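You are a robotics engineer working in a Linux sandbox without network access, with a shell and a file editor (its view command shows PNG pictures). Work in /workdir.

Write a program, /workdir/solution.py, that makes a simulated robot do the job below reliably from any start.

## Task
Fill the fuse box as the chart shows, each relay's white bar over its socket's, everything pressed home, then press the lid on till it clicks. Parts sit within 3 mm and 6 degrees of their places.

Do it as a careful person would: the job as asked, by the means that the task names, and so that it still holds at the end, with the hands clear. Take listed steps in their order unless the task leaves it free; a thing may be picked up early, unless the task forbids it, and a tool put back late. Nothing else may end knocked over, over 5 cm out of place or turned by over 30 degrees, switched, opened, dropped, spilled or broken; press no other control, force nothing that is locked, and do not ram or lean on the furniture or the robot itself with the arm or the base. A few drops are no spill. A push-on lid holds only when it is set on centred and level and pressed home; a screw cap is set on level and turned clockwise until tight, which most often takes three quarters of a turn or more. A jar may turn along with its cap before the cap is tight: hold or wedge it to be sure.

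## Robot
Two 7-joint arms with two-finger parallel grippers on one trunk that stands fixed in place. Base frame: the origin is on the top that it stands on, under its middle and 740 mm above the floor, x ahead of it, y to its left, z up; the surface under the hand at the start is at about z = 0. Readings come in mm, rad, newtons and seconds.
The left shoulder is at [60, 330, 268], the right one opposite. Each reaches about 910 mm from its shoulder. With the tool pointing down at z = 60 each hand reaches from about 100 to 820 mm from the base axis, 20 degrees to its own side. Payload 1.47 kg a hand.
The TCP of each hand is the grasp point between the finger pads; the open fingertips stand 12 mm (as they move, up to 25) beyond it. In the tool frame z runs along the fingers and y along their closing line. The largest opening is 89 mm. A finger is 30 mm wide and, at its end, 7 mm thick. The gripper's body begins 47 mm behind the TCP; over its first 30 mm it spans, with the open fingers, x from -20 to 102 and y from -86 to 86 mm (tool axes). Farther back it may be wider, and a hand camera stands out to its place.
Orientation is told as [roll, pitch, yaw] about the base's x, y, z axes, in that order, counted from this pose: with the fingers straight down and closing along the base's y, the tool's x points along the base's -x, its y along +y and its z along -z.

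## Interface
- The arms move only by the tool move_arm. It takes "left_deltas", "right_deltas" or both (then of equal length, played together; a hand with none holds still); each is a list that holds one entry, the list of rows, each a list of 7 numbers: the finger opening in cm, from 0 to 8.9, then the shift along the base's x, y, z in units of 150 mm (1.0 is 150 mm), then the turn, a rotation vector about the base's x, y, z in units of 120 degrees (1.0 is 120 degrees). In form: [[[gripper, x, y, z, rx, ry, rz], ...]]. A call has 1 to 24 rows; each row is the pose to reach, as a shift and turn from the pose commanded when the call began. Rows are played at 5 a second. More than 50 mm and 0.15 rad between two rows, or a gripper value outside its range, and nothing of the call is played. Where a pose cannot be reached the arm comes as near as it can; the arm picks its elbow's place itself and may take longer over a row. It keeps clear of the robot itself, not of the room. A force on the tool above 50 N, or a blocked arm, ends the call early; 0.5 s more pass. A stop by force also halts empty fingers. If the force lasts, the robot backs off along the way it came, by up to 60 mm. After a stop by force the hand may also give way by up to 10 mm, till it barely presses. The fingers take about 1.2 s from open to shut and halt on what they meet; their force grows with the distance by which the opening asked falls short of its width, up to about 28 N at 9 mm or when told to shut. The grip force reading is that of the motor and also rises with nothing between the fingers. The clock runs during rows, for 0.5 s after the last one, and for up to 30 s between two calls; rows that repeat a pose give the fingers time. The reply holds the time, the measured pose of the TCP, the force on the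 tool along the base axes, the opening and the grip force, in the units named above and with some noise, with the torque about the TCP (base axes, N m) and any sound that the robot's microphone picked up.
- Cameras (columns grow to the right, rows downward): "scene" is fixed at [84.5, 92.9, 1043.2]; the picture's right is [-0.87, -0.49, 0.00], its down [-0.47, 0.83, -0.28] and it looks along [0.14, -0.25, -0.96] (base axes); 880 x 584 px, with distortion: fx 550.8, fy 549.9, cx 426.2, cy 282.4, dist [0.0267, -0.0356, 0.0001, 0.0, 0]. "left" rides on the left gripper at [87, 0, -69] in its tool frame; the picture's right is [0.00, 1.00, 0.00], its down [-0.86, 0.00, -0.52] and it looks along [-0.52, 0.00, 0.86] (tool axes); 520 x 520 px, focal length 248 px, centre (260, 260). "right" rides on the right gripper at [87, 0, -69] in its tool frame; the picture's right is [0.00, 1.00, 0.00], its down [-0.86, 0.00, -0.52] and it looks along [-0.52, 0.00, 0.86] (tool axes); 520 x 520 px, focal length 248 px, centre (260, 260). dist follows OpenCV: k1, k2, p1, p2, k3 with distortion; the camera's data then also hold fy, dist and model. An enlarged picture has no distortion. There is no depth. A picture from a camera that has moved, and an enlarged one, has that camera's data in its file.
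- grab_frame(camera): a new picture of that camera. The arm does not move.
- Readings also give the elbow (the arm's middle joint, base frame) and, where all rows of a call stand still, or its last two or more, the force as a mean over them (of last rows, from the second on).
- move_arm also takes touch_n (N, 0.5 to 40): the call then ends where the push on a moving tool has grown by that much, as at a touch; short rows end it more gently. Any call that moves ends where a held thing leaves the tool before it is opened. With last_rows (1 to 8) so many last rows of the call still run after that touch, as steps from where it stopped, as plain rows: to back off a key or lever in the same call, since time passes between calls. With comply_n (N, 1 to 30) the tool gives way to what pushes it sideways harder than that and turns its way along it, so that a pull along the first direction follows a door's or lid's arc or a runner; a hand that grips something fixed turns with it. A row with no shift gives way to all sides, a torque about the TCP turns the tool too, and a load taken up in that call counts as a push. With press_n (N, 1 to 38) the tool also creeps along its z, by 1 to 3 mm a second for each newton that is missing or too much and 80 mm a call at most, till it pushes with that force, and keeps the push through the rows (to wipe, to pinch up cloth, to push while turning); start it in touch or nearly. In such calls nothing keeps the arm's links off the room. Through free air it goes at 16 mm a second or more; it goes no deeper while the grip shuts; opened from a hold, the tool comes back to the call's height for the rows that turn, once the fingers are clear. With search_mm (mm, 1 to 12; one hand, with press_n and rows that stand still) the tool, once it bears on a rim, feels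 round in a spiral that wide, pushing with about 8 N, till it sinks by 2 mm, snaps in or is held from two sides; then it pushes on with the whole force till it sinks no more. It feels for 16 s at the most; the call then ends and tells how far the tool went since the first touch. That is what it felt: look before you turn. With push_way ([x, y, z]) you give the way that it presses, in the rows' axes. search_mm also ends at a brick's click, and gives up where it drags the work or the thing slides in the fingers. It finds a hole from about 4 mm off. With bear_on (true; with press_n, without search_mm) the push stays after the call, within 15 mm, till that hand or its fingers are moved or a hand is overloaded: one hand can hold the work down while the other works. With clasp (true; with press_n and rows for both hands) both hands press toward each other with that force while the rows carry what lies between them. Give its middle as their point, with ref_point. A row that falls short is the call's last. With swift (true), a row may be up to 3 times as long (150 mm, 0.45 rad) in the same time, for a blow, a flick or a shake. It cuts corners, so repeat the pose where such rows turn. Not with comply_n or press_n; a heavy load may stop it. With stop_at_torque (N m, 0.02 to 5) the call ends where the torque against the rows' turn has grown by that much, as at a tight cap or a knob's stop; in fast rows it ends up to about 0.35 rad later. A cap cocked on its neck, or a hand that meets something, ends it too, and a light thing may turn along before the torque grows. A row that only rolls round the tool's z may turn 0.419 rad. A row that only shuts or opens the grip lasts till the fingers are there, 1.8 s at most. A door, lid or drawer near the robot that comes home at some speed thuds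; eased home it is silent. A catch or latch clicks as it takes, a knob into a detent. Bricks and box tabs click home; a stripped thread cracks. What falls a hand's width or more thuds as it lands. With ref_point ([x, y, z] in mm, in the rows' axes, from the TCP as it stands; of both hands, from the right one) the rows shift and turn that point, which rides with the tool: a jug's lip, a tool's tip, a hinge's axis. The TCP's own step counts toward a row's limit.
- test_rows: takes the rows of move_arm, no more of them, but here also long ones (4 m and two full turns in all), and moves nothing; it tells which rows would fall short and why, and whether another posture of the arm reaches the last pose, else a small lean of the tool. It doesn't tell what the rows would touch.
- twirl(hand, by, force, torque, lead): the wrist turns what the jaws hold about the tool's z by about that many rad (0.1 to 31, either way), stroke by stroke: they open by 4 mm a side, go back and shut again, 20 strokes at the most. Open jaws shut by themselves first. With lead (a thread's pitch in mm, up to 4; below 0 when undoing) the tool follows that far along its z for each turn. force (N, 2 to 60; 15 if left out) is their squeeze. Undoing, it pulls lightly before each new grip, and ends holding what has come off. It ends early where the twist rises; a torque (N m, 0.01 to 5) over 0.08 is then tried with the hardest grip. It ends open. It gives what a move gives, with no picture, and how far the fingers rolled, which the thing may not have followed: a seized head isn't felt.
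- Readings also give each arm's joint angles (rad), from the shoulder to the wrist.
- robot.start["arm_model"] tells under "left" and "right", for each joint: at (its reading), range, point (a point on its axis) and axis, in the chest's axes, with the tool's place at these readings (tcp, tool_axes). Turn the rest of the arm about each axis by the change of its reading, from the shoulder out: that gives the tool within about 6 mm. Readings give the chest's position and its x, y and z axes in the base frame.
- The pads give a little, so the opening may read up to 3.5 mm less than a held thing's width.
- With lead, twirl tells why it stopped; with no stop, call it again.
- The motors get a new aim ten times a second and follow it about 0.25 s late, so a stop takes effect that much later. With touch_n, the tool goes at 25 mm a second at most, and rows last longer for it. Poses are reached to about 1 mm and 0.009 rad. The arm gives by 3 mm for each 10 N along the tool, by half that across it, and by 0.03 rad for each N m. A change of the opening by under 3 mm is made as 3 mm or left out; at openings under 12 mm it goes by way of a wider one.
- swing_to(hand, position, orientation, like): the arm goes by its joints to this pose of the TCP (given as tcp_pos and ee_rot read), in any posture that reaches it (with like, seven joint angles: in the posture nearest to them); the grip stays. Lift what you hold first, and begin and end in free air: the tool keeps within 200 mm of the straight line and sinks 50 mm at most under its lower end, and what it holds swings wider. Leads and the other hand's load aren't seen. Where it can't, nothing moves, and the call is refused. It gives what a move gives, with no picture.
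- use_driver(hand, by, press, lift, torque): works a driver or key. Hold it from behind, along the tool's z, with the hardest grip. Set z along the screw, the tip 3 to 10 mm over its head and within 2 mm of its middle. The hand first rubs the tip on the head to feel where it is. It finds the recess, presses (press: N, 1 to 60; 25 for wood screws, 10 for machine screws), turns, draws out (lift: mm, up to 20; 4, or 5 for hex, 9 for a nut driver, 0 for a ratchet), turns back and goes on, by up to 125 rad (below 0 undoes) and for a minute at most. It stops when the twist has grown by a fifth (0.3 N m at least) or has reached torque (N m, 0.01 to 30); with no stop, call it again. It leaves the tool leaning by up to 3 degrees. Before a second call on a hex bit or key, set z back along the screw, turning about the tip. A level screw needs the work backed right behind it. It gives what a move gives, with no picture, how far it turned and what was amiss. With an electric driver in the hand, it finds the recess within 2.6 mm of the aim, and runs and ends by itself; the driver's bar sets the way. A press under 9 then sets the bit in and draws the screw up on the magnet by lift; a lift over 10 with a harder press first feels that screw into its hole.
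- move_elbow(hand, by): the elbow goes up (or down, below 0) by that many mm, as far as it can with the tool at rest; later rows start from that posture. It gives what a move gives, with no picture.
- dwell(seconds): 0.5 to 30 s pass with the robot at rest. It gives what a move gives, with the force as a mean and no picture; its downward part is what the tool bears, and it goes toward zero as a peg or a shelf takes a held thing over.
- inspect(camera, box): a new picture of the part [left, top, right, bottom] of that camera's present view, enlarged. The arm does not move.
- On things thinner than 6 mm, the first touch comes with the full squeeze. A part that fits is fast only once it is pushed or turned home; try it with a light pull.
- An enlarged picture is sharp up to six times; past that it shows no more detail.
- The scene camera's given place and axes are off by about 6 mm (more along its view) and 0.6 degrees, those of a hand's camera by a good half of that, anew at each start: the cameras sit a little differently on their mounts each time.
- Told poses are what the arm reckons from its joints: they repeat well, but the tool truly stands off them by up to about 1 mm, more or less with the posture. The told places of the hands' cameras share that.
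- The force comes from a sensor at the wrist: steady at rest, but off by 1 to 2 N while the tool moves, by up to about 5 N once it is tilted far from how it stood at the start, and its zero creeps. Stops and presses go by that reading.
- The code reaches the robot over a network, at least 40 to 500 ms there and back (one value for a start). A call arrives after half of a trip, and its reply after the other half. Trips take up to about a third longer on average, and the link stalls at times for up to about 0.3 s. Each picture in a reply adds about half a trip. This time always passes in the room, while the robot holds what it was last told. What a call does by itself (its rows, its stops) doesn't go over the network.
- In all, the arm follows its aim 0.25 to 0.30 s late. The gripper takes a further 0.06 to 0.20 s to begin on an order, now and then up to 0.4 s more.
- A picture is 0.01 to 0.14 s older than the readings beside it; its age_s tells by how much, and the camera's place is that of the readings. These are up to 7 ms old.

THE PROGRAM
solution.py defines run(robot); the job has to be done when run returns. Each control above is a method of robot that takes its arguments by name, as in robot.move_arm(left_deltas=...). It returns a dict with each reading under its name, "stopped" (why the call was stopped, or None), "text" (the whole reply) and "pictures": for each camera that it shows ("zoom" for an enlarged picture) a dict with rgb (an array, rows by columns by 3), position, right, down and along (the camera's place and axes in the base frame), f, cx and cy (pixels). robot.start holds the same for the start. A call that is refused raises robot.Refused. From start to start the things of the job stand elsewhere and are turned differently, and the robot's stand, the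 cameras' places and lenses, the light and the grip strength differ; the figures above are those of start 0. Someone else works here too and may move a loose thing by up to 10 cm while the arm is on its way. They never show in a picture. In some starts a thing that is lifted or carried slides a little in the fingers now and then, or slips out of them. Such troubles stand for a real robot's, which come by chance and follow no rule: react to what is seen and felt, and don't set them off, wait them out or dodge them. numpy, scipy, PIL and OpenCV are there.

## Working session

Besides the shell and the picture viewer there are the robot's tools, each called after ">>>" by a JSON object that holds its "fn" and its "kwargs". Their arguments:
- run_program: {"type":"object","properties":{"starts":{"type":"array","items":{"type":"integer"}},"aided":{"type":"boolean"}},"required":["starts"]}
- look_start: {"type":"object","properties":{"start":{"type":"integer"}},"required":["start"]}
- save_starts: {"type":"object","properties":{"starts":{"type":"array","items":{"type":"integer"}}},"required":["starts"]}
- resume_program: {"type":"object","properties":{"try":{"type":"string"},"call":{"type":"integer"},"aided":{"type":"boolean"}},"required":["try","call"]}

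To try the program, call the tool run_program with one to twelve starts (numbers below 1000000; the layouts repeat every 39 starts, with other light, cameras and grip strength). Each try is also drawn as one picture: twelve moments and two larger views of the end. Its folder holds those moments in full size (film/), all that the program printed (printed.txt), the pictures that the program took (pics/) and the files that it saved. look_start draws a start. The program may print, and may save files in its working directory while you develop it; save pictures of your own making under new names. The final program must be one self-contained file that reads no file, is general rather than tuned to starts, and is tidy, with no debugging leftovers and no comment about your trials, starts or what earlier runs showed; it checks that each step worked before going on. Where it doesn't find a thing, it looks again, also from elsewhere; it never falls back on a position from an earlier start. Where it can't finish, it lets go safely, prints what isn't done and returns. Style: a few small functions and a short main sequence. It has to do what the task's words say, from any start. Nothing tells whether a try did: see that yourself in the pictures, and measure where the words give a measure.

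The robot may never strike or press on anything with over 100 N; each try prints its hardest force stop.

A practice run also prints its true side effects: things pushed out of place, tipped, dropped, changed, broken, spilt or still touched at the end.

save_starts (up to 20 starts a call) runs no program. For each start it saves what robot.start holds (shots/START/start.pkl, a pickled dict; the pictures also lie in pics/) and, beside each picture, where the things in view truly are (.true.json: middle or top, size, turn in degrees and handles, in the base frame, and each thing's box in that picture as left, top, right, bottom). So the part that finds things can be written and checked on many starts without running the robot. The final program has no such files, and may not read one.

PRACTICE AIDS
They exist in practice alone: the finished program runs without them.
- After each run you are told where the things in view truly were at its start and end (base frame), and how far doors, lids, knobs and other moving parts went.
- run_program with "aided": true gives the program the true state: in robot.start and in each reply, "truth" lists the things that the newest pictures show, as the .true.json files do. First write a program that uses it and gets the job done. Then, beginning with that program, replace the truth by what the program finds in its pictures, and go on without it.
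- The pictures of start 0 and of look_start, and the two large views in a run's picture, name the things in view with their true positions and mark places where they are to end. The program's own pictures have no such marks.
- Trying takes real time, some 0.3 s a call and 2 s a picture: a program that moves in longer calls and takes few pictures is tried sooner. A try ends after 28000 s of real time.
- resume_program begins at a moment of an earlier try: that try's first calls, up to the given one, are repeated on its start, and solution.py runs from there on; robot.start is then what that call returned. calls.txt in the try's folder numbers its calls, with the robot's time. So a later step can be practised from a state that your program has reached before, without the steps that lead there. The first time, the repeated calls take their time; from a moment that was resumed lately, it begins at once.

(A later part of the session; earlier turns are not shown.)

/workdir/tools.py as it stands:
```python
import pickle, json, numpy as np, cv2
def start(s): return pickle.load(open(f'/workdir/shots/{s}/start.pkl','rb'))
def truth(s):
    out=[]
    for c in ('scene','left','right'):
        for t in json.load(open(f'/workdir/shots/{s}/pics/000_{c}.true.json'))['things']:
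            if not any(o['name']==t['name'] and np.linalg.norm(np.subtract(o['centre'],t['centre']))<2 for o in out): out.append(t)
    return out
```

>>> {"fn": "run_program", "kwargs": {"starts": [1], "aided": true}}

```text
start 1: the program ran to its end; ended at 6 s after 10 calls; force stops 0; side effects: none; picture: runs/004_start1/film.png
truly, at the start (base frame, mm): yellow blade fuse middle [411.0, -344.0, 4.0], turned 154.0 degrees; red blade fuse middle [172.0, 152.0, 4.0], turned -130.0 degrees; green blade fuse middle [149.0, -184.0, 4.0], turned 21.0 degrees; blue blade fuse middle [141.0, -36.0, 4.0], turned -85.0 degrees; orange blade fuse middle [433.0, 86.0, 4.0], turned -19.0 degrees; green blade fuse middle [85.0, -39.0, 4.0], turned -151.0 degrees; white blade fuse middle [381.0, 93.0, 4.0], turned -149.0 degrees; lamp relay middle [422.0, -44.0, 19.0], turned -54.0 degrees; flasher relay middle [398.0, -127.0, 14.0], turned -27.0 degrees; lamp relay middle [73.0, -140.0, 19.0], turned -118.0 degrees; horn relay middle [82.0, 70.0, 19.0], turned 67.0 degrees; fuse box lid middle [235.0, -547.0, 39.0], turned -60.0 degrees; fuse chart middle [621.0, -298.0, 133.0], turned -108.0 degrees; black wire spool middle [715.0, 90.0, 35.0], turned 90.0 degrees; insulating tape middle [710.0, -600.0, 10.0], turned -90.0 degrees
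truly, at the end (base frame, mm): yellow blade fuse middle [411.0, -344.0, 4.0], turned 154.0 degrees; red blade fuse middle [172.0, 152.0, 4.0], turned -130.0 degrees; green blade fuse middle [149.0, -184.0, 4.0], turned 21.0 degrees; blue blade fuse middle [141.0, -36.0, 4.0], turned -85.0 degrees; orange blade fuse middle [433.0, 86.0, 4.0], turned -19.0 degrees; green blade fuse middle [85.0, -39.0, 4.0], turned -151.0 degrees; white blade fuse middle [381.0, 93.0, 4.0], turned -149.0 degrees; lamp relay middle [422.0, -44.0, 19.0], turned -54.0 degrees; flasher relay middle [398.0, -127.0, 14.0], turned -27.0 degrees; horn relay middle [82.0, 70.0, 19.0], turned 67.0 degrees; fuse box lid middle [235.0, -547.0, 39.0], turned -60.0 degrees; fuse chart middle [621.0, -298.0, 133.0], turned -108.0 degrees
-1.0, 9.0]}, {'name': 'red blade fuse', 'centre': [172.0, 152.0, 4.0], 'size': [9.0, 29.0, 34.0], 'yaw': -130.0, 'tilt': 87, 'foot_top_z': [-1.0, 9.0]}, {'name': 'green blade fuse', 'centre': [149.0, -184.0, 4.0], 'size': [9.0, 29.0, 34.0], 'yaw': 21.0, 'tilt': 87, 'foot_top_z': [-1.0, 9.0]}, {'name': 'blue blade fuse', 'centre': [141.0, -36.0, 4.0], 'size': [9.0, 29.0, 34.0], 'yaw': -85.0, 'tilt': 87, 'foot_top_z': [-1.0, 9.0]}, {'name': 'orange blade fuse', 'centre': [433.0, 86.0, 4.0], 'size': [9.0, 29.0, 34.0], 'yaw': -19.0, 'tilt': 87, 'foot_top_z': [-1.0, 9.0]}, {'name': 'green blade fuse', 'centre': [85.0, -39.0, 4.0], 'size': [9.0, 29.0, 34.0], 'yaw': -151.0, 'tilt': 87, 'foot_top_z': [-1.0, 9.0]}, {'name': 'white blade fuse', 'centre': [381.0, 93.0, 4.0], 'size': [9.0, 29.0, 34.0], 'yaw': -149.0, 'tilt': 87, 'foot_top_z': [-1.0, 9.0]}, {'name': 'lamp relay', 'centre': [422.0, -44.0, 19.0], 'size': [28.0, 28.0, 37.0], 'yaw': -54.0, 'tilt': 0, 'foot_top_z': [0.0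, 37.0]}, {'name': 'flasher relay', 'centre': [398.0, -127.0, 14.0], 'size': [28.0, 28.0, 37.0], 'yaw': -27.0, 'tilt': 90, 'foot_top_z': [0.0, 28.0]}, {'name': 'lamp relay', 'centre': [73.0, -140.0, 19.0], 'size': [28.0, 28.0, 37.0], 'yaw': -118.0, 'tilt': 0, 'foot_top_z': [0.0, 37.0]}, {'name': 'horn relay', 'centre': [82.0, 70.0, 19.0], 'size': [28.0, 28.0, 37.0], 'yaw': 67.0, 'tilt': 0, 'foot_top_z': [0.0, 37.0]}, {'name': 'fuse box lid', 'centre': [235.0, -547.0, 39.0], 'size': [213.0, 125.0, 78.0], 'yaw': -60.0, 'tilt': 0, 'foot_top_z': [0.0, 78.0]}, {'name': 'fuse chart', 'centre': [621.0, -298.0, 133.0], 'size': [420.0, 193.0, 265.0], 'yaw': -108.0, 'tilt': 0, 'foot_top_z': [0.0, 265.0]}], 'pictures': {}}
dwell 1.48 6.0 [] 
clock: 6.0
left_tcp_pos: [349.9, 399.7, 300.1]
left_ee_rot: [0.0, 0.002, 0.004]
left_wrist_force: [0.1, -0.2, 0.1]
left_mean force: [-0.05, -0.17, 0.01]
left_wrist_torque: [0.04, 0.01, 0.01]
left_opening: 88.9
left_finger_force: 0.1
left_joint angles: [0.723, -0.855, -0.651, 2.356, -0.475, 1.532, -2.859]
left_elbow: [-63.9, 481.8, 492.1]
right_tcp_pos: [299.8, -210.0, 129.7]
right_ee_rot: [0.0, 0.0, 0.002]
right_wrist_force: [-0.2, 0.2, -0.2]
right_mean force: [-0.14, 0.2, -0.19]
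right_wrist_torque: [-0.02, -0.03, 0.0]
right_opening: 88.9
right_finger_force: 0.1
right_joint angles: [-0.639, -1.148, 1.066, 2.78, 0.962, 1.342, 2.824]
right_elbow: [-119.0, -140.1, 411.2]
chest position: [-0.1, 0.0, 268.0]
chest axes: [[1.0, 0.0, 0.0], [0.0, 1.0, 0.0], [0.0, 0.0, 1.0]]
```

```bash
cd /workdir; ls -R runs/004_start1 | head -60; cat runs/004_start1/calls.txt; cut -c1-420 runs/004_start1/printed.txt | grep -v -E '^(left_|right_|chest|clock)'
```

```text
runs/004_start1:
calls.txt
film
film.png
pics
printed.txt
solution.py

runs/004_start1/film:
00_0s.png
01_0s.png
02_0s.png
03_5s.png
04_5s.png
05_5s.png
06_5s.png
07_5s.png
08_5s.png
09_6s.png
10_6s.png
11_6s.png

runs/004_start1/pics:
000_left.json
000_left.png
000_right.json
000_right.png
000_scene.json
000_scene.png
004_right.json
004_right.png
005_zoom.json
005_zoom.png
006_zoom.json
006_zoom.png
007_zoom.json
007_zoom.png
008_zoom.json
008_zoom.png
1 2.2 s swing_to
2 3.8 s swing_to
3 4.5 s move_arm
4 4.6 s grab_frame
5 4.7 s inspect
6 4.7 s inspect
7 4.8 s inspect
8 4.9 s inspect
9 5.0 s test_rows
10 6.0 s dwell
/workdir/runs/004_start1 True 2 ['Refused', 'start']
[('yellow blade fuse', [411.0, -344.0, 4.0]), ('red blade fuse', [172.0, 152.0, 4.0]), ('green blade fuse', [149.0, -184.0, 4.0]), ('blue blade fuse', [141.0, -36.0, 4.0]), ('orange blade fuse', [433.0, 86.0, 4.0]), ('green blade fuse', [85.0, -39.0, 4.0]), ('white blade fuse', [381.0, 93.0, 4.0]), ('lamp relay', [422.0, -44.0, 19.0]), ('flasher relay', [398.0, -127.0, 14.0]), ('lamp relay', [73.0, -140.0, 19.0]), ('
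swing 2.46 2.2 [] 
swing 1.38 3.8 [] 
move 0.61 4.5 [] 
right joints allow a turn about the tool's z of: [0.349, -6.283]
grab 0.95 None ['right'] 
taken ['stopped', 'text', 'taken', 'truth', 'pictures']
insp 0.75 None ['zoom'] 
1.63 times; it has an f, cx and cy of its own {'position': array([ 212.9, -209.8,  199.4]), 'right': array([-1.5e-03,  1.0e+00,  9.0e-04]), 'down': array([0.8569, 0.0009, 0.5156]), 'along': array([ 0.5156,  0.0016, -0.8569]), 'f': 402.2, 'cx': 260.0, 'cy': 422.5, 'age_s': 0.031, 'rgb': (520, 520, 3)}
insp 0.58 None ['zoom'] 
4.33 times; it has an f, cx and cy of its own {'position': array([ 213. , -209.8,  199.4]), 'right': array([-0.0015,  1.    ,  0.001 ]), 'down': array([0.8569, 0.0009, 0.5156]), 'along': array([ 0.5156,  0.0017, -0.8569]), 'f': 1072.4, 'cx': 260.0, 'cy': 693.3, 'age_s': 0.044, 'rgb': (520, 520, 3)}
insp 0.65 None ['zoom'] 
1.00 times; it has an f, cx and cy of its own {'position': array([ 213. , -209.8,  199.4]), 'right': array([-0.0015,  1.    ,  0.001 ]), 'down': array([0.8569, 0.0009, 0.5156]), 'along': array([ 0.5156,  0.0017, -0.8569]), 'f': 247.5, 'cx': 260.0, 'cy': 260.0, 'age_s': 0.044, 'rgb': (520, 520, 3)}
insp 1.25 None ['zoom'] 
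2.90 times; it has an f, cx and cy of its own {'position': array([ -14.1,  -79.4, 1046.8]), 'right': array([-0.0107, -0.9999,  0.    ]), 'down': array([-0.9764,  0.0104, -0.2159]), 'along': array([ 0.2159, -0.0023, -0.9764]), 'f': 1585.8, 'cx': 371.2, 'cy': 383.9, 'age_s': 0.023, 'rgb': (580, 880, 3)}
test 0.35 None [] 
{'stopped': None, 'text': 'right hand would fall short: row 1, 2 (row 1: joint 2, 7 at its end (1 is at the shoulder); short by 62.0 mm and 0.0 rad; no clear posture reaches the last pose from here)', 'right hand would fall short': 'row 1, 2 (row 1: joint 2, 7 at its end (1 is at the shoulder); short by 62.0 mm and 0.0 rad; no clear posture reaches the last pose from here)', 'truth': [{'name': 'yellow blade fuse', 'c
dwell 1.48 6.0 [] 
```

```bash
cd /workdir; cat > mont.py <<'E'
import sys, cv2, numpy as np, os
def mont(files,out,cols=3,size=520,label=True):
    ims=[]
    for f in files:
        im=cv2.imread(f); s=size/max(im.shape[:2]); im=cv2.resize(im,None,fx=s,fy=s,interpolation=cv2.INTER_AREA if s<1 else cv2.INTER_CUBIC)
        if label: cv2.putText(im,os.path.basename(f)[:-4],(4,14),0,0.5,(0,255,255),1)
        ims.append(im)
    h=max(i.shape[0] for i in ims); w=max(i.shape[1] for i in ims)
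    ims=[cv2.copyMakeBorder(i,0,h-i.shape[0],0,w-i.shape[1],0) for i in ims]
    while len(ims)%cols: ims.append(np.zeros_like(ims[0]))
    cv2.imwrite(out,np.vstack([np.hstack(ims[i:i+cols]) for i in range(0,len(ims),cols)]),[1,92])
if __name__=='__main__':
    mont(sys.argv[3:],'/workdir/v/a.jpg',int(sys.argv[1]),int(sys.argv[2]))
E
P=runs/004_start1/pics; python3 mont.py 2 700 $P/004_right.png $P/005_zoom.png $P/006_zoom.png $P/008_zoom.png
```

```text
(no output)
```

View /workdir/v/a.jpg

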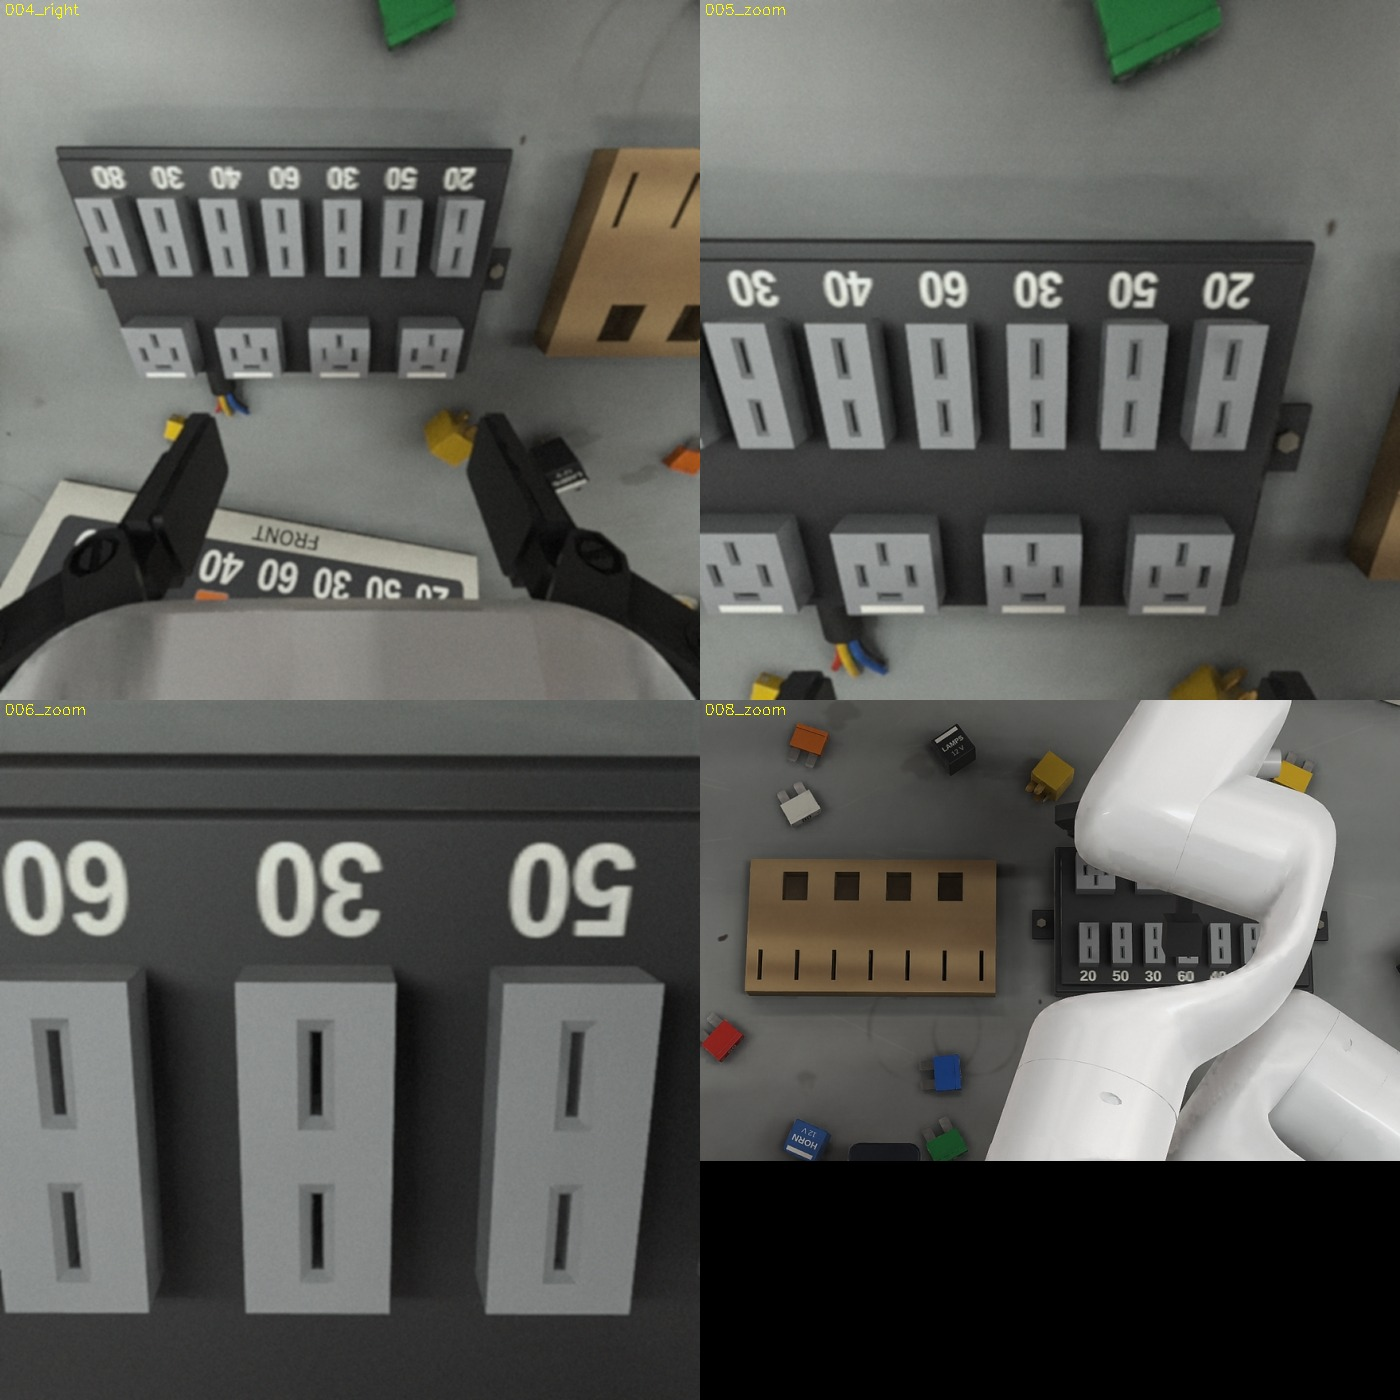

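```bash
cd /workdir
cat > dev.py <<'E'
import numpy as np, pickle, time
from scipy.spatial.transform import Rotation as Rot
R0=np.diag([-1.,1,-1])
CAMP=np.array([87.,0,-69]); CAMR=np.array([[0,1,0],[-0.856,0,-0.517],[-0.517,0,0.856]]).T
def rv(v): return Rot.from_rotvec(v).as_matrix()
def Rz(d): return rv([0,0,np.radians(d)])
def Ry(d): return rv([0,np.radians(d),0])
def Rx(d): return rv([np.radians(d),0,0])
def eul(R): return Rot.from_matrix(R@R0).as_euler('xyz').tolist()
class Bot:
    def __init__(s,robot):
        s.r=robot; s.st=robot.start; s.open={h:robot.start[h+'_opening'] for h in ('left','right')}; s.log=[]
    def pose(s,h): return np.array(s.st[h+'_tcp_pos']), Rot.from_euler('xyz',s.st[h+'_ee_rot']).as_matrix()@R0
    def swing(s,h,p,R,**k):
        try: s.st=s.r.swing_to(hand=h,position=list(map(float,p)),orientation=eul(R),**k); return True
        except s.r.Refused as e: print('refused',h,np.round(p),e); return False
    def rows(s,h,p,R,g=None,step=30):
        p0,Q=s.pose(h); R=Q if R is None else R
        if g is not None: s.open[h]=g
        d=np.asarray(p)-p0; w=Rot.from_matrix(R@Q.T).as_rotvec()
        n=int(max(1,np.ceil(np.linalg.norm(d)/step),np.ceil(np.linalg.norm(w)/0.14)))
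        return [[min(8.9,s.open[h]/10),*(d*i/n/150),*(w*i/n/np.radians(120))] for i in range(1,n+1)]
    def move(s,h,p,R=None,g=None,step=30,**k):
        for _ in range(4):
            rows=s.rows(h,p,R,g,step)
            s.st=s.r.move_arm(**{h+'_deltas':[[list(map(float,r)) for r in rows[:24]]]},**k)
            if len(rows)<=24 or s.st['stopped']: break
        return s.st
    def grip(s,h,g):
        s.open[h]=g; s.st=s.r.move_arm(**{h+'_deltas':[[[g/10,0,0,0,0,0,0]]]}); return s.st
    def snap(s,h,tag,at=None,span=None):
        if at is None: pic=s.r.grab_frame(camera=h)['pictures'][h]
        else:
            p,R=s.pose(h); c=CAMR.T@(R.T@(np.asarray(at)-p)-CAMP); u=260+247.5*c[:2]/c[2]; r=min(260,max(44,247.5*span/2/c[2]))
            u=np.clip(u,r,520-r)
            pic=s.r.inspect(camera=h,box=[int(u[0]-r),int(u[1]-r),int(u[0]-r)+int(2*r),int(u[1]-r)+int(2*r)])['pictures']['zoom']
        s.log.append(dict(tag=tag,hand=h,pic=pic,poses={a:s.pose(a) for a in ('left','right')},st={k:v for k,v in s.st.items() if k!='pictures'})); return pic
    def save(s): pickle.dump(s.log,open('log.pkl','wb'))
def viewpose(target,dist,yaw,tilt):
    """camera looks at target from dist; tilt = angle of optical axis from straight down (31 = tool vertical)"""
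    R=Rz(yaw)@Ry(31.1-tilt)@R0
    c=np.asarray(target)-dist*(R@CAMR[:,2]); return c-R@CAMP,R
E
cat > solution.py <<'E'
import sys; sys.path.insert(0,'/workdir')
from dev import *
def run(robot):
    b=Bot(robot)
    b.swing('right',[300,-620,330],R0)
    def views(h,tag,t,span,L):
        for d,y,tl in L:
            p,R=viewpose(t,d,y,tl)
            if b.swing(h,p+[0,0,0],R): b.snap(h,tag,t,span)
    b.swing('left',[300,0,300],R0)
    views('left','box',[275,-205,25],260,[(230,0,0),(230,0,31),(230,-60,31),(230,-120,31),(230,180,31),(230,-90,0),(230,-90,45),(230,60,20),(230,180,5),(230,-170,55)])
    views('left','holder',[275,25,20],240,[(220,0,0),(220,0,31),(220,-90,31),(220,180,31),(220,-90,55),(220,90,20)])
    views('left','fuse',[172,152,4],56,[(200,-130,0),(200,-130,35),(200,-40,35),(200,140,35),(200,-85,50)])
    views('left','relay',[422,-44,19],64,[(200,0,0),(200,-54,50),(200,-100,50),(200,30,50)])
    views('left','relayside',[398,-127,14],64,[(200,0,0),(200,-27,50),(200,-117,50),(200,63,50)])
    b.swing('left',[300,200,300],R0)
    views('right','lid',[235,-547,50],300,[(300,0,0),(300,-60,40),(300,-150,40),(300,180,30)])
    # gripper side views
    b.swing('right',[330,-130,180],Rz(90)@R0)
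    for g in (89,30,9,0):
        b.grip('right',g)
        for k,(yaw) in enumerate((0,90)):
            b.swing('right',[330,-130,180],Rz(yaw)@R0)
            p,R=viewpose([330,-130,230],300,-90,90)
            b.swing('left',p,R); b.snap('left',f'grip{g}_{yaw}',[330,-130,230],240)
        b.snap('right',f'own{g}')
    b.save()
E
```

```text
(no output)
```

>>> {"fn": "run_program", "kwargs": {"starts": [1]}}

```text
start 1: the program ran to its end; ended at 161 s after 100 calls; force stops 0; side effects: none; picture: runs/005_start1/film.png
truly, at the start (base frame, mm): yellow blade fuse middle [411.0, -344.0, 4.0], turned 154.0 degrees; red blade fuse middle [172.0, 152.0, 4.0], turned -130.0 degrees; green blade fuse middle [149.0, -184.0, 4.0], turned 21.0 degrees; blue blade fuse middle [141.0, -36.0, 4.0], turned -85.0 degrees; orange blade fuse middle [433.0, 86.0, 4.0], turned -19.0 degrees; green blade fuse middle [85.0, -39.0, 4.0], turned -151.0 degrees; white blade fuse middle [381.0, 93.0, 4.0], turned -149.0 degrees; lamp relay middle [422.0, -44.0, 19.0], turned -54.0 degrees; flasher relay middle [398.0, -127.0, 14.0], turned -27.0 degrees; lamp relay middle [73.0, -140.0, 19.0], turned -118.0 degrees; horn relay middle [82.0, 70.0, 19.0], turned 67.0 degrees; fuse box lid middle [235.0, -547.0, 39.0], turned -60.0 degrees; fuse chart middle [621.0, -298.0, 133.0], turned -108.0 degrees; black wire spool middle [715.0, 90.0, 35.0], turned 90.0 degrees; insulating tape middle [710.0, -600.0, 10.0], turned -90.0 degrees
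truly, at the end (base frame, mm): yellow blade fuse middle [411.0, -344.0, 4.0], turned 154.0 degrees; red blade fuse middle [172.0, 152.0, 4.0], turned -130.0 degrees; green blade fuse middle [149.0, -184.0, 4.0], turned 21.0 degrees; blue blade fuse middle [141.0, -36.0, 4.0], turned -85.0 degrees; orange blade fuse middle [433.0, 86.0, 4.0], turned -19.0 degrees; green blade fuse middle [85.0, -39.0, 4.0], turned -151.0 degrees; white blade fuse middle [381.0, 93.0, 4.0], turned -149.0 degrees; lamp relay middle [422.0, -44.0, 19.0], turned -54.0 degrees; flasher relay middle [398.0, -127.0, 14.0], turned -27.0 degrees; lamp relay middle [73.0, -140.0, 19.0], turned -118.0 degrees; horn relay middle [82.0, 70.0, 19.0], turned 67.0 degrees; fuse box lid middle [235.0, -547.0, 39.0], turned -60.0 degrees; fuse chart middle [621.0, -298.0, 133.0], turned -108.0 degrees
refused left [ 275. -244.  151.] it found no way there; nothing moved
refused left [ 247. -205.  154.] it found no way there; nothing moved
```

```bash
cd /workdir; cp runs/005_start1/log.pkl geo1.pkl; cat > show.py <<'E'
import sys,pickle,cv2,numpy as np
def show(log,idx,cols,size,out='/workdir/v/a.jpg'):
    ims=[]
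    for i in idx:
        im=cv2.resize(log[i]['pic']['rgb'][:,:,::-1],(size,size),interpolation=cv2.INTER_CUBIC if size>520 else cv2.INTER_AREA)
        cv2.putText(im,f"{i} {log[i]['tag']}",(4,14),0,0.5,(0,255,255),1); ims.append(im)
    while len(ims)%cols: ims.append(ims[0]*0)
    cv2.imwrite(out,np.vstack([np.hstack(ims[i:i+cols]) for i in range(0,len(ims),cols)]),[1,92])
if __name__=='__main__':
    log=pickle.load(open(sys.argv[1],'rb')); show(log,eval(sys.argv[4]),int(sys.argv[2]),int(sys.argv[3]))
E
python3 -c "
import pickle
L=pickle.load(open('geo1.pkl','rb')); print([(i,l['tag']) for i,l in enumerate(L)])"; python3 show.py geo1.pkl 4 420 "range(14,30)"
```

```text
[(0, 'box'), (1, 'box'), (2, 'box'), (3, 'box'), (4, 'box'), (5, 'box'), (6, 'box'), (7, 'box'), (8, 'holder'), (9, 'holder'), (10, 'holder'), (11, 'holder'), (12, 'holder'), (13, 'holder'), (14, 'fuse'), (15, 'fuse'), (16, 'fuse'), (17, 'fuse'), (18, 'fuse'), (19, 'relay'), (20, 'relay'), (21, 'relay'), (22, 'relay'), (23, 'relayside'), (24, 'relayside'), (25, 'relayside'), (26, 'relayside'), (27, 'lid'), (28, 'lid'), (29, 'lid'), (30, 'lid'), (31, 'grip89_0'), (32, 'grip89_90'), (33, 'own89'), (34, 'grip30_0'), (35, 'grip30_90'), (36, 'own30'), (37, 'grip9_0'), (38, 'grip9_90'), (39, 'own9'), (40, 'grip0_0'), (41, 'grip0_90'), (42, 'own0')]
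```

View /workdir/v/a.jpg

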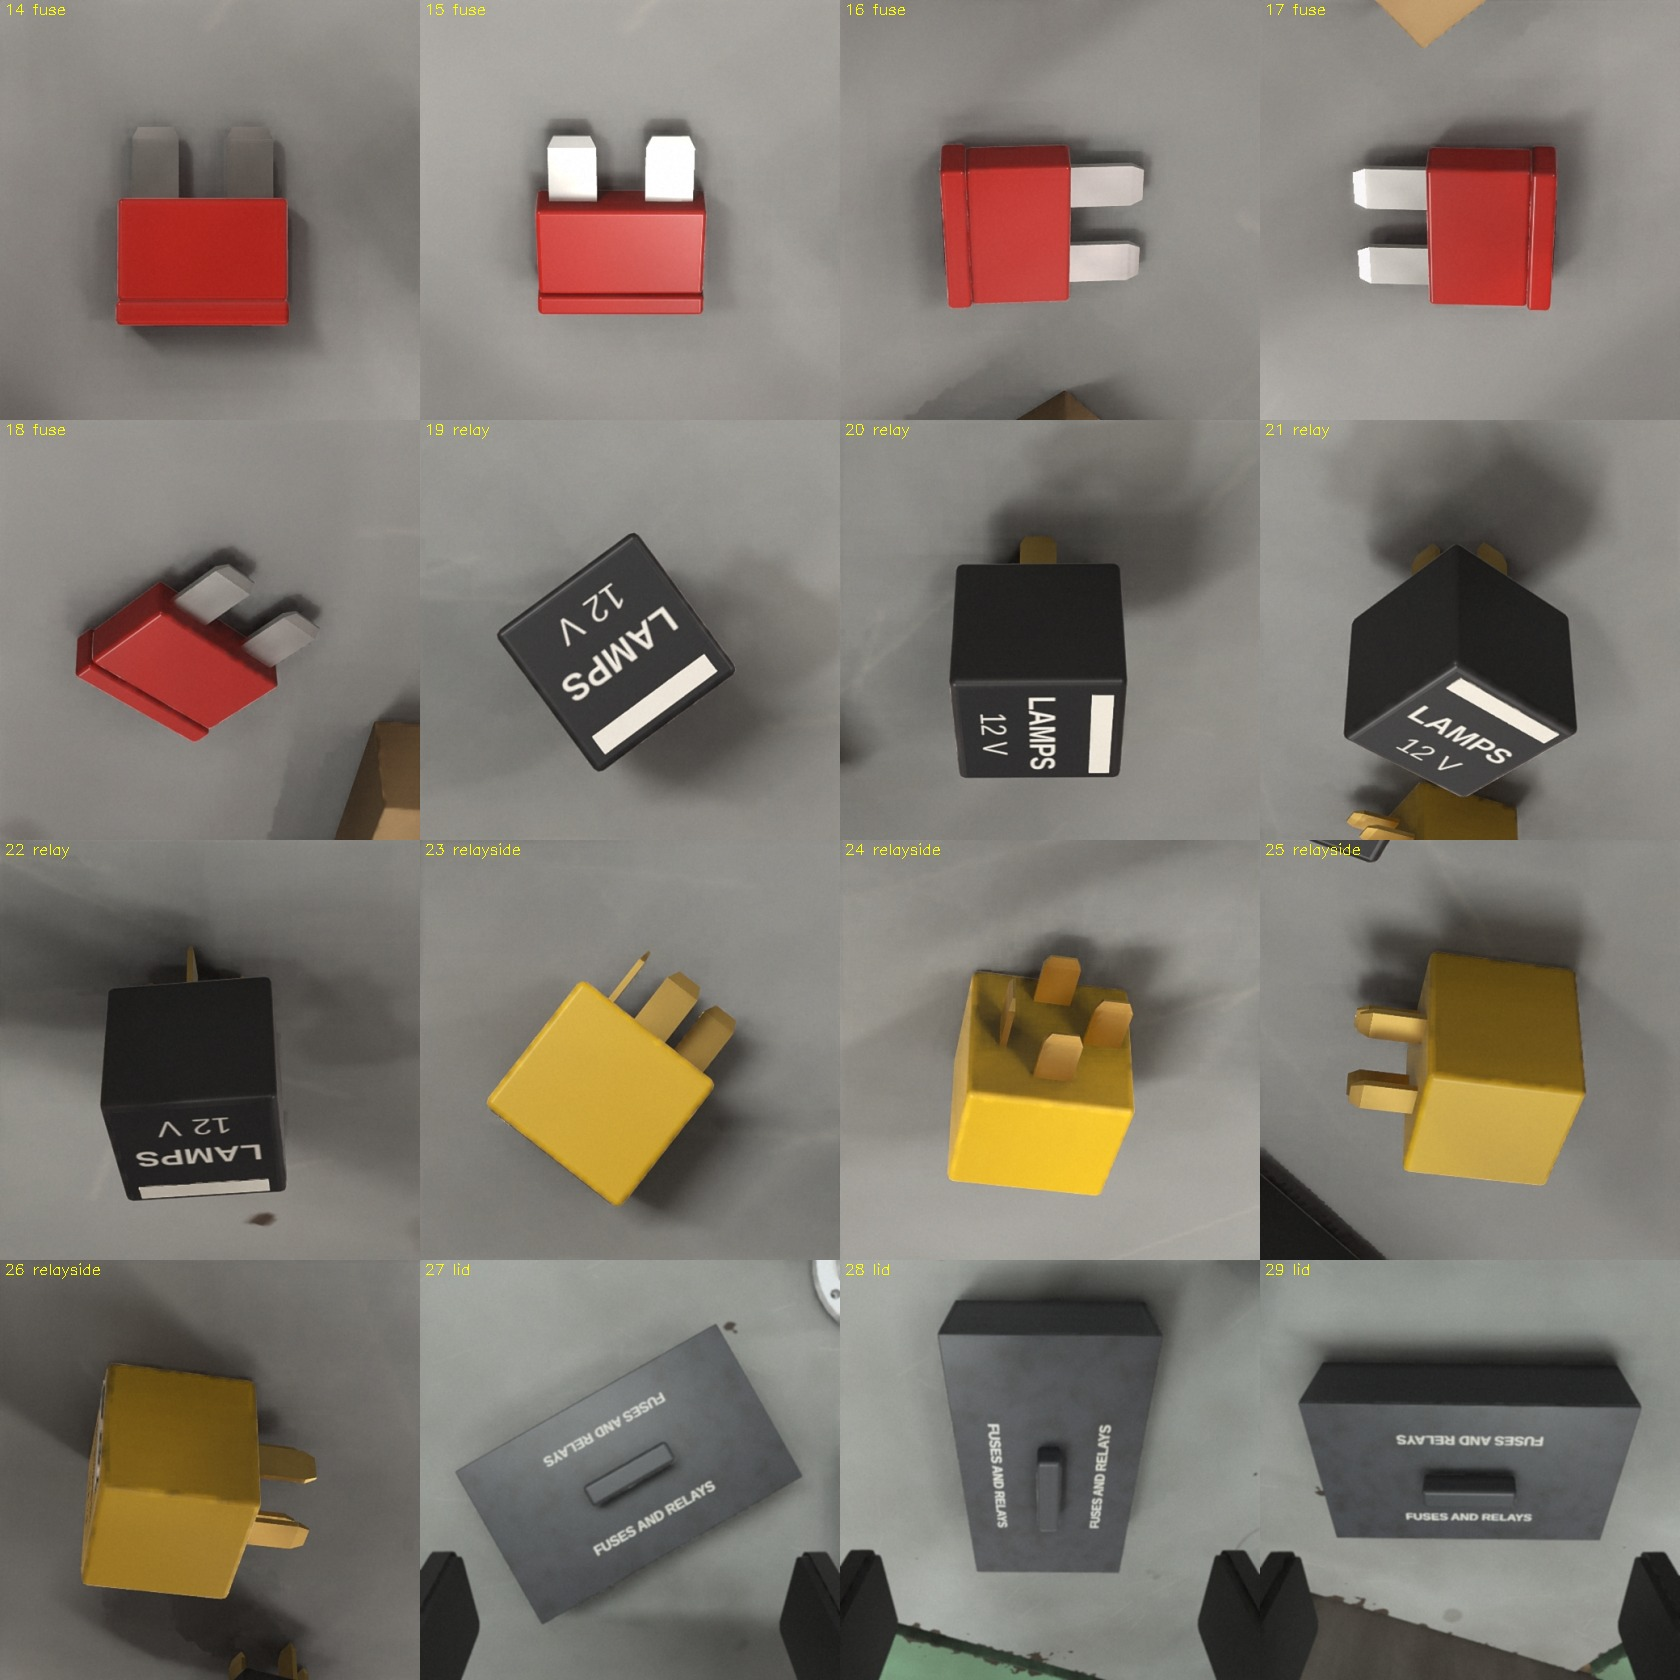

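```bash
cd /workdir; python3 show.py geo1.pkl 4 440 "[31,32,35,41,33,36,39,42,8,10,12,7]"
```

```text
(no output)
```

View /workdir/v/a.jpg

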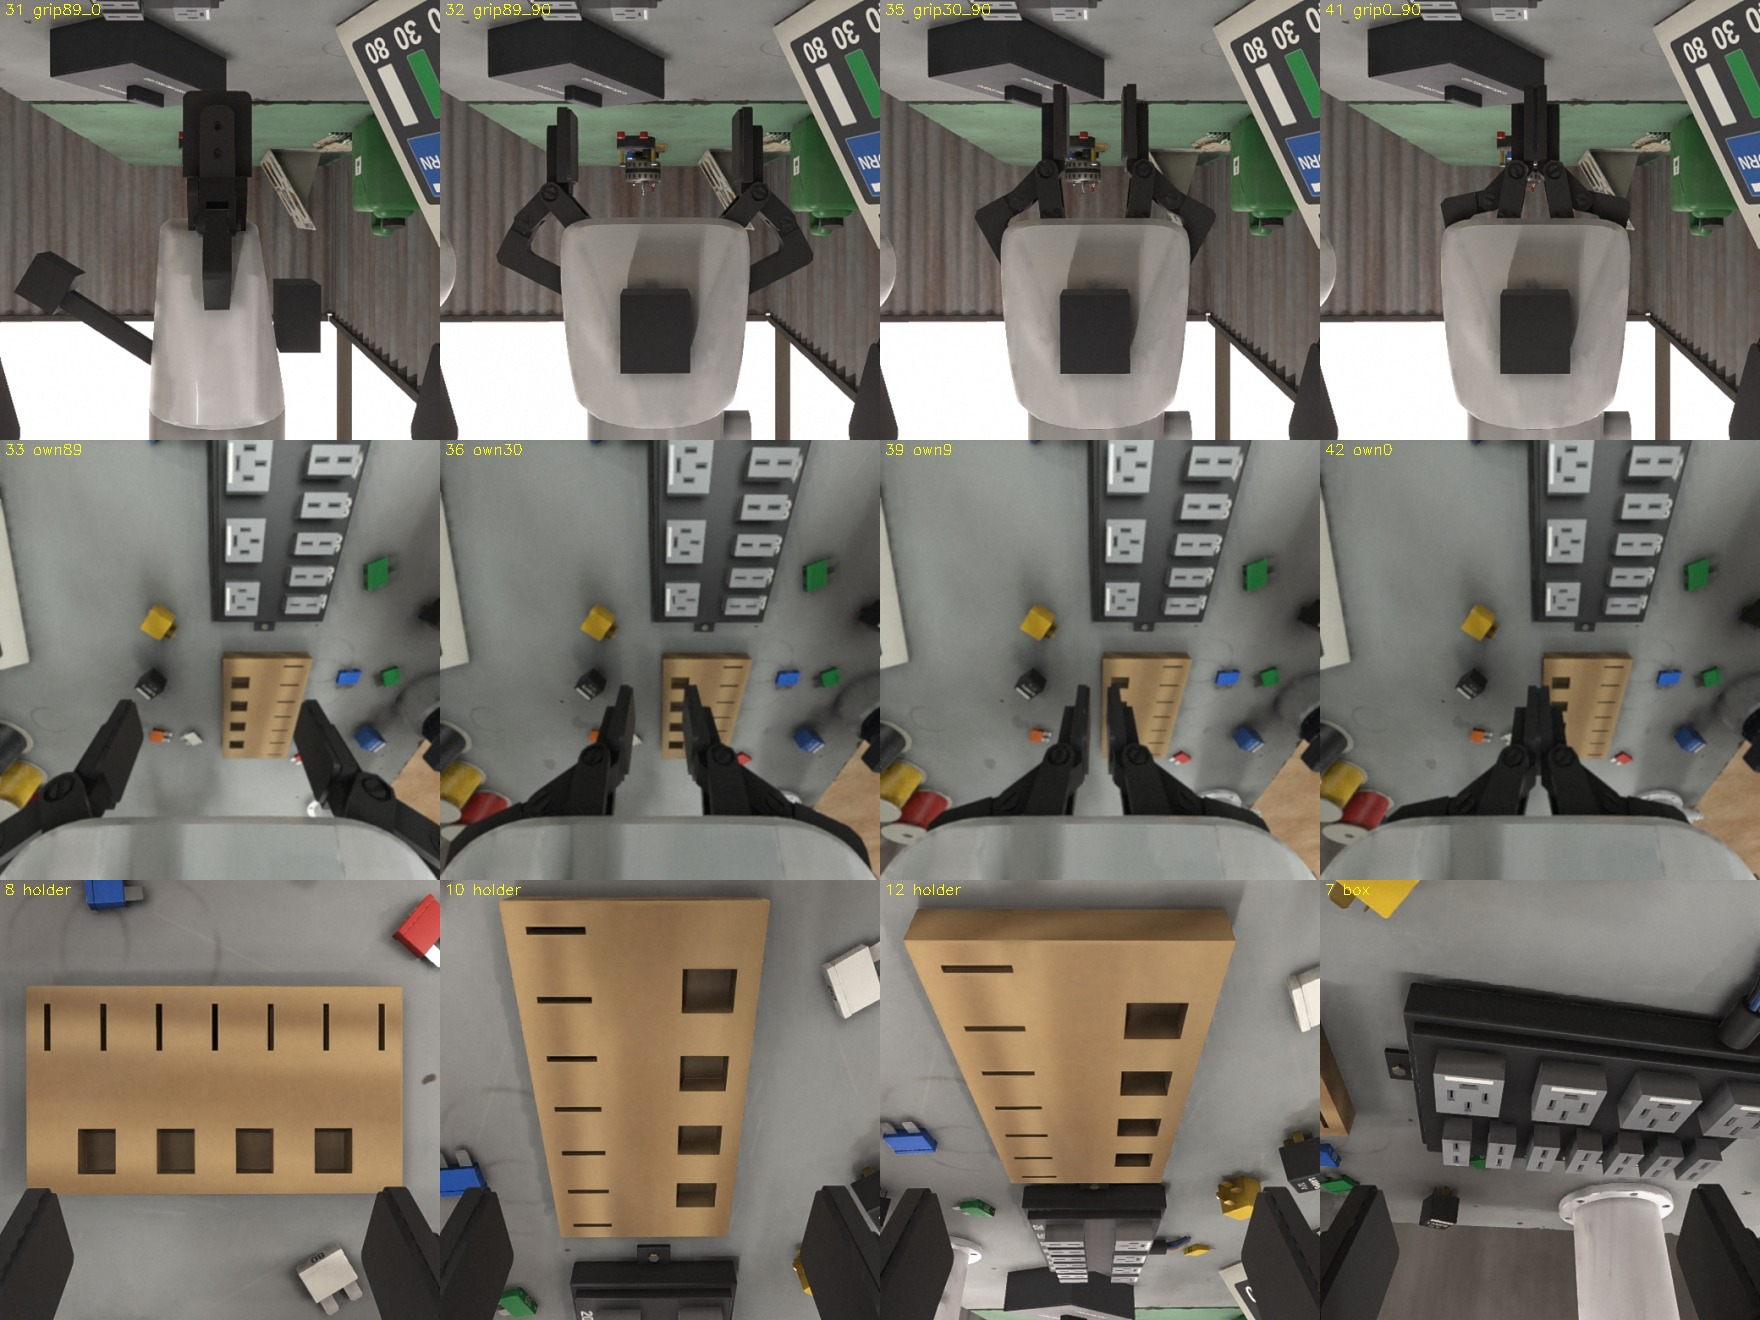

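```bash
cd /workdir; cat > geo.py <<'E'
import pickle, numpy as np, cv2
from dev import *
def cam(pic): return np.array(pic['position'],float), np.array([pic['right'],pic['down'],pic['along']],float).T
def ortho(pic,o,ex,ey,w,h,s,cal=None):
    p,R=cam(pic)
    if cal is not None: p=p+R@cal[:3]; R=R@rv(cal[3:])
    u,v=np.meshgrid(np.arange(int(w*s))/s-w/2,np.arange(int(h*s))/s-h/2)
    P=np.array(o)+u[...,None]*np.array(ex)+v[...,None]*np.array(ey); c=(P-p)@R
    im=cv2.remap(pic['rgb'][:,:,::-1].copy(),(pic['f']*c[...,0]/c[...,2]+pic['cx']-.5).astype('f'),(pic['f']*c[...,1]/c[...,2]+pic['cy']-.5).astype('f'),cv2.INTER_CUBIC)
    for k in range(-int(w/20)*10,int(w/2),10):
        x=int((k+w/2)*s); cv2.line(im,(x,0),(x,8),(0,255,255)); cv2.putText(im,str(k),(x-8,20),0,.35,(0,255,255))
    for k in range(-int(h/20)*10,int(h/2),10):
        y=int((k+h/2)*s); cv2.line(im,(0,y),(8,y),(0,255,255)); cv2.putText(im,str(k),(10,y+3),0,.35,(0,255,255))
    return im
E
python3 -c "
from geo import *
L=pickle.load(open('geo1.pkl','rb'))
a=ortho(L[0]['pic'],[272,-205,34],[0,-1,0],[-1,0,0],250,140,5)
b=ortho(L[32]['pic'],[330,-130,240],[1,0,0],[0,0,-1],200,200,3.1)
c=ortho(L[31]['pic'],[330,-130,240],[1,0,0],[0,0,-1],200,200,3.1)
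r=np.hstack([b,c]); r=cv2.copyMakeBorder(r,0,0,0,a.shape[1]-r.shape[1],0)
cv2.imwrite('v/a.jpg',np.vstack([a,r]))
for i in (0,1): print(L[i]['poses']['left'], cam(L[i]['pic']))
p,R=L[0]['poses']['left']; c,Q=cam(L[0]['pic']); print(R.T@(c-p), R.T@Q)
"
```

```text
(array([ 313.4, -205.9,  151.6]), array([[-8.57190259e-01,  1.97000794e-03, -5.14996096e-01],
       [ 2.57157849e-03,  9.99996590e-01, -4.55014745e-04],
       [ 5.14993443e-01, -1.71438709e-03, -8.57192402e-01]])) (array([ 274.4, -205.2,  255.2]), array([[ 1.8e-03,  1.0e+00,  8.0e-04],
       [ 1.0e+00, -1.8e-03, -9.0e-04],
       [-9.0e-04,  8.0e-04, -1.0e+00]]))
(array([ 244.4, -204.6,  153.3]), array([[-0.999975  , -0.00498997, -0.00500991],
       [-0.00499992,  0.99998555,  0.00197497],
       [ 0.00499998,  0.00199997, -0.9999855 ]])) (array([ 157.1, -204.3,  222.5]), array([[-0.    ,  0.8569,  0.5157],
       [ 1.    , -0.0013,  0.0022],
       [ 0.0025,  0.5157, -0.8569]]))
[ 86.78554092   0.4455568  -68.72060365] [[ 5.65141927e-04 -8.56782893e-01 -5.15681510e-01]
 [ 1.00000168e+00  1.68642564e-04  8.15966166e-04]
 [-6.10534555e-04 -5.15681031e-01  8.56780815e-01]]
```

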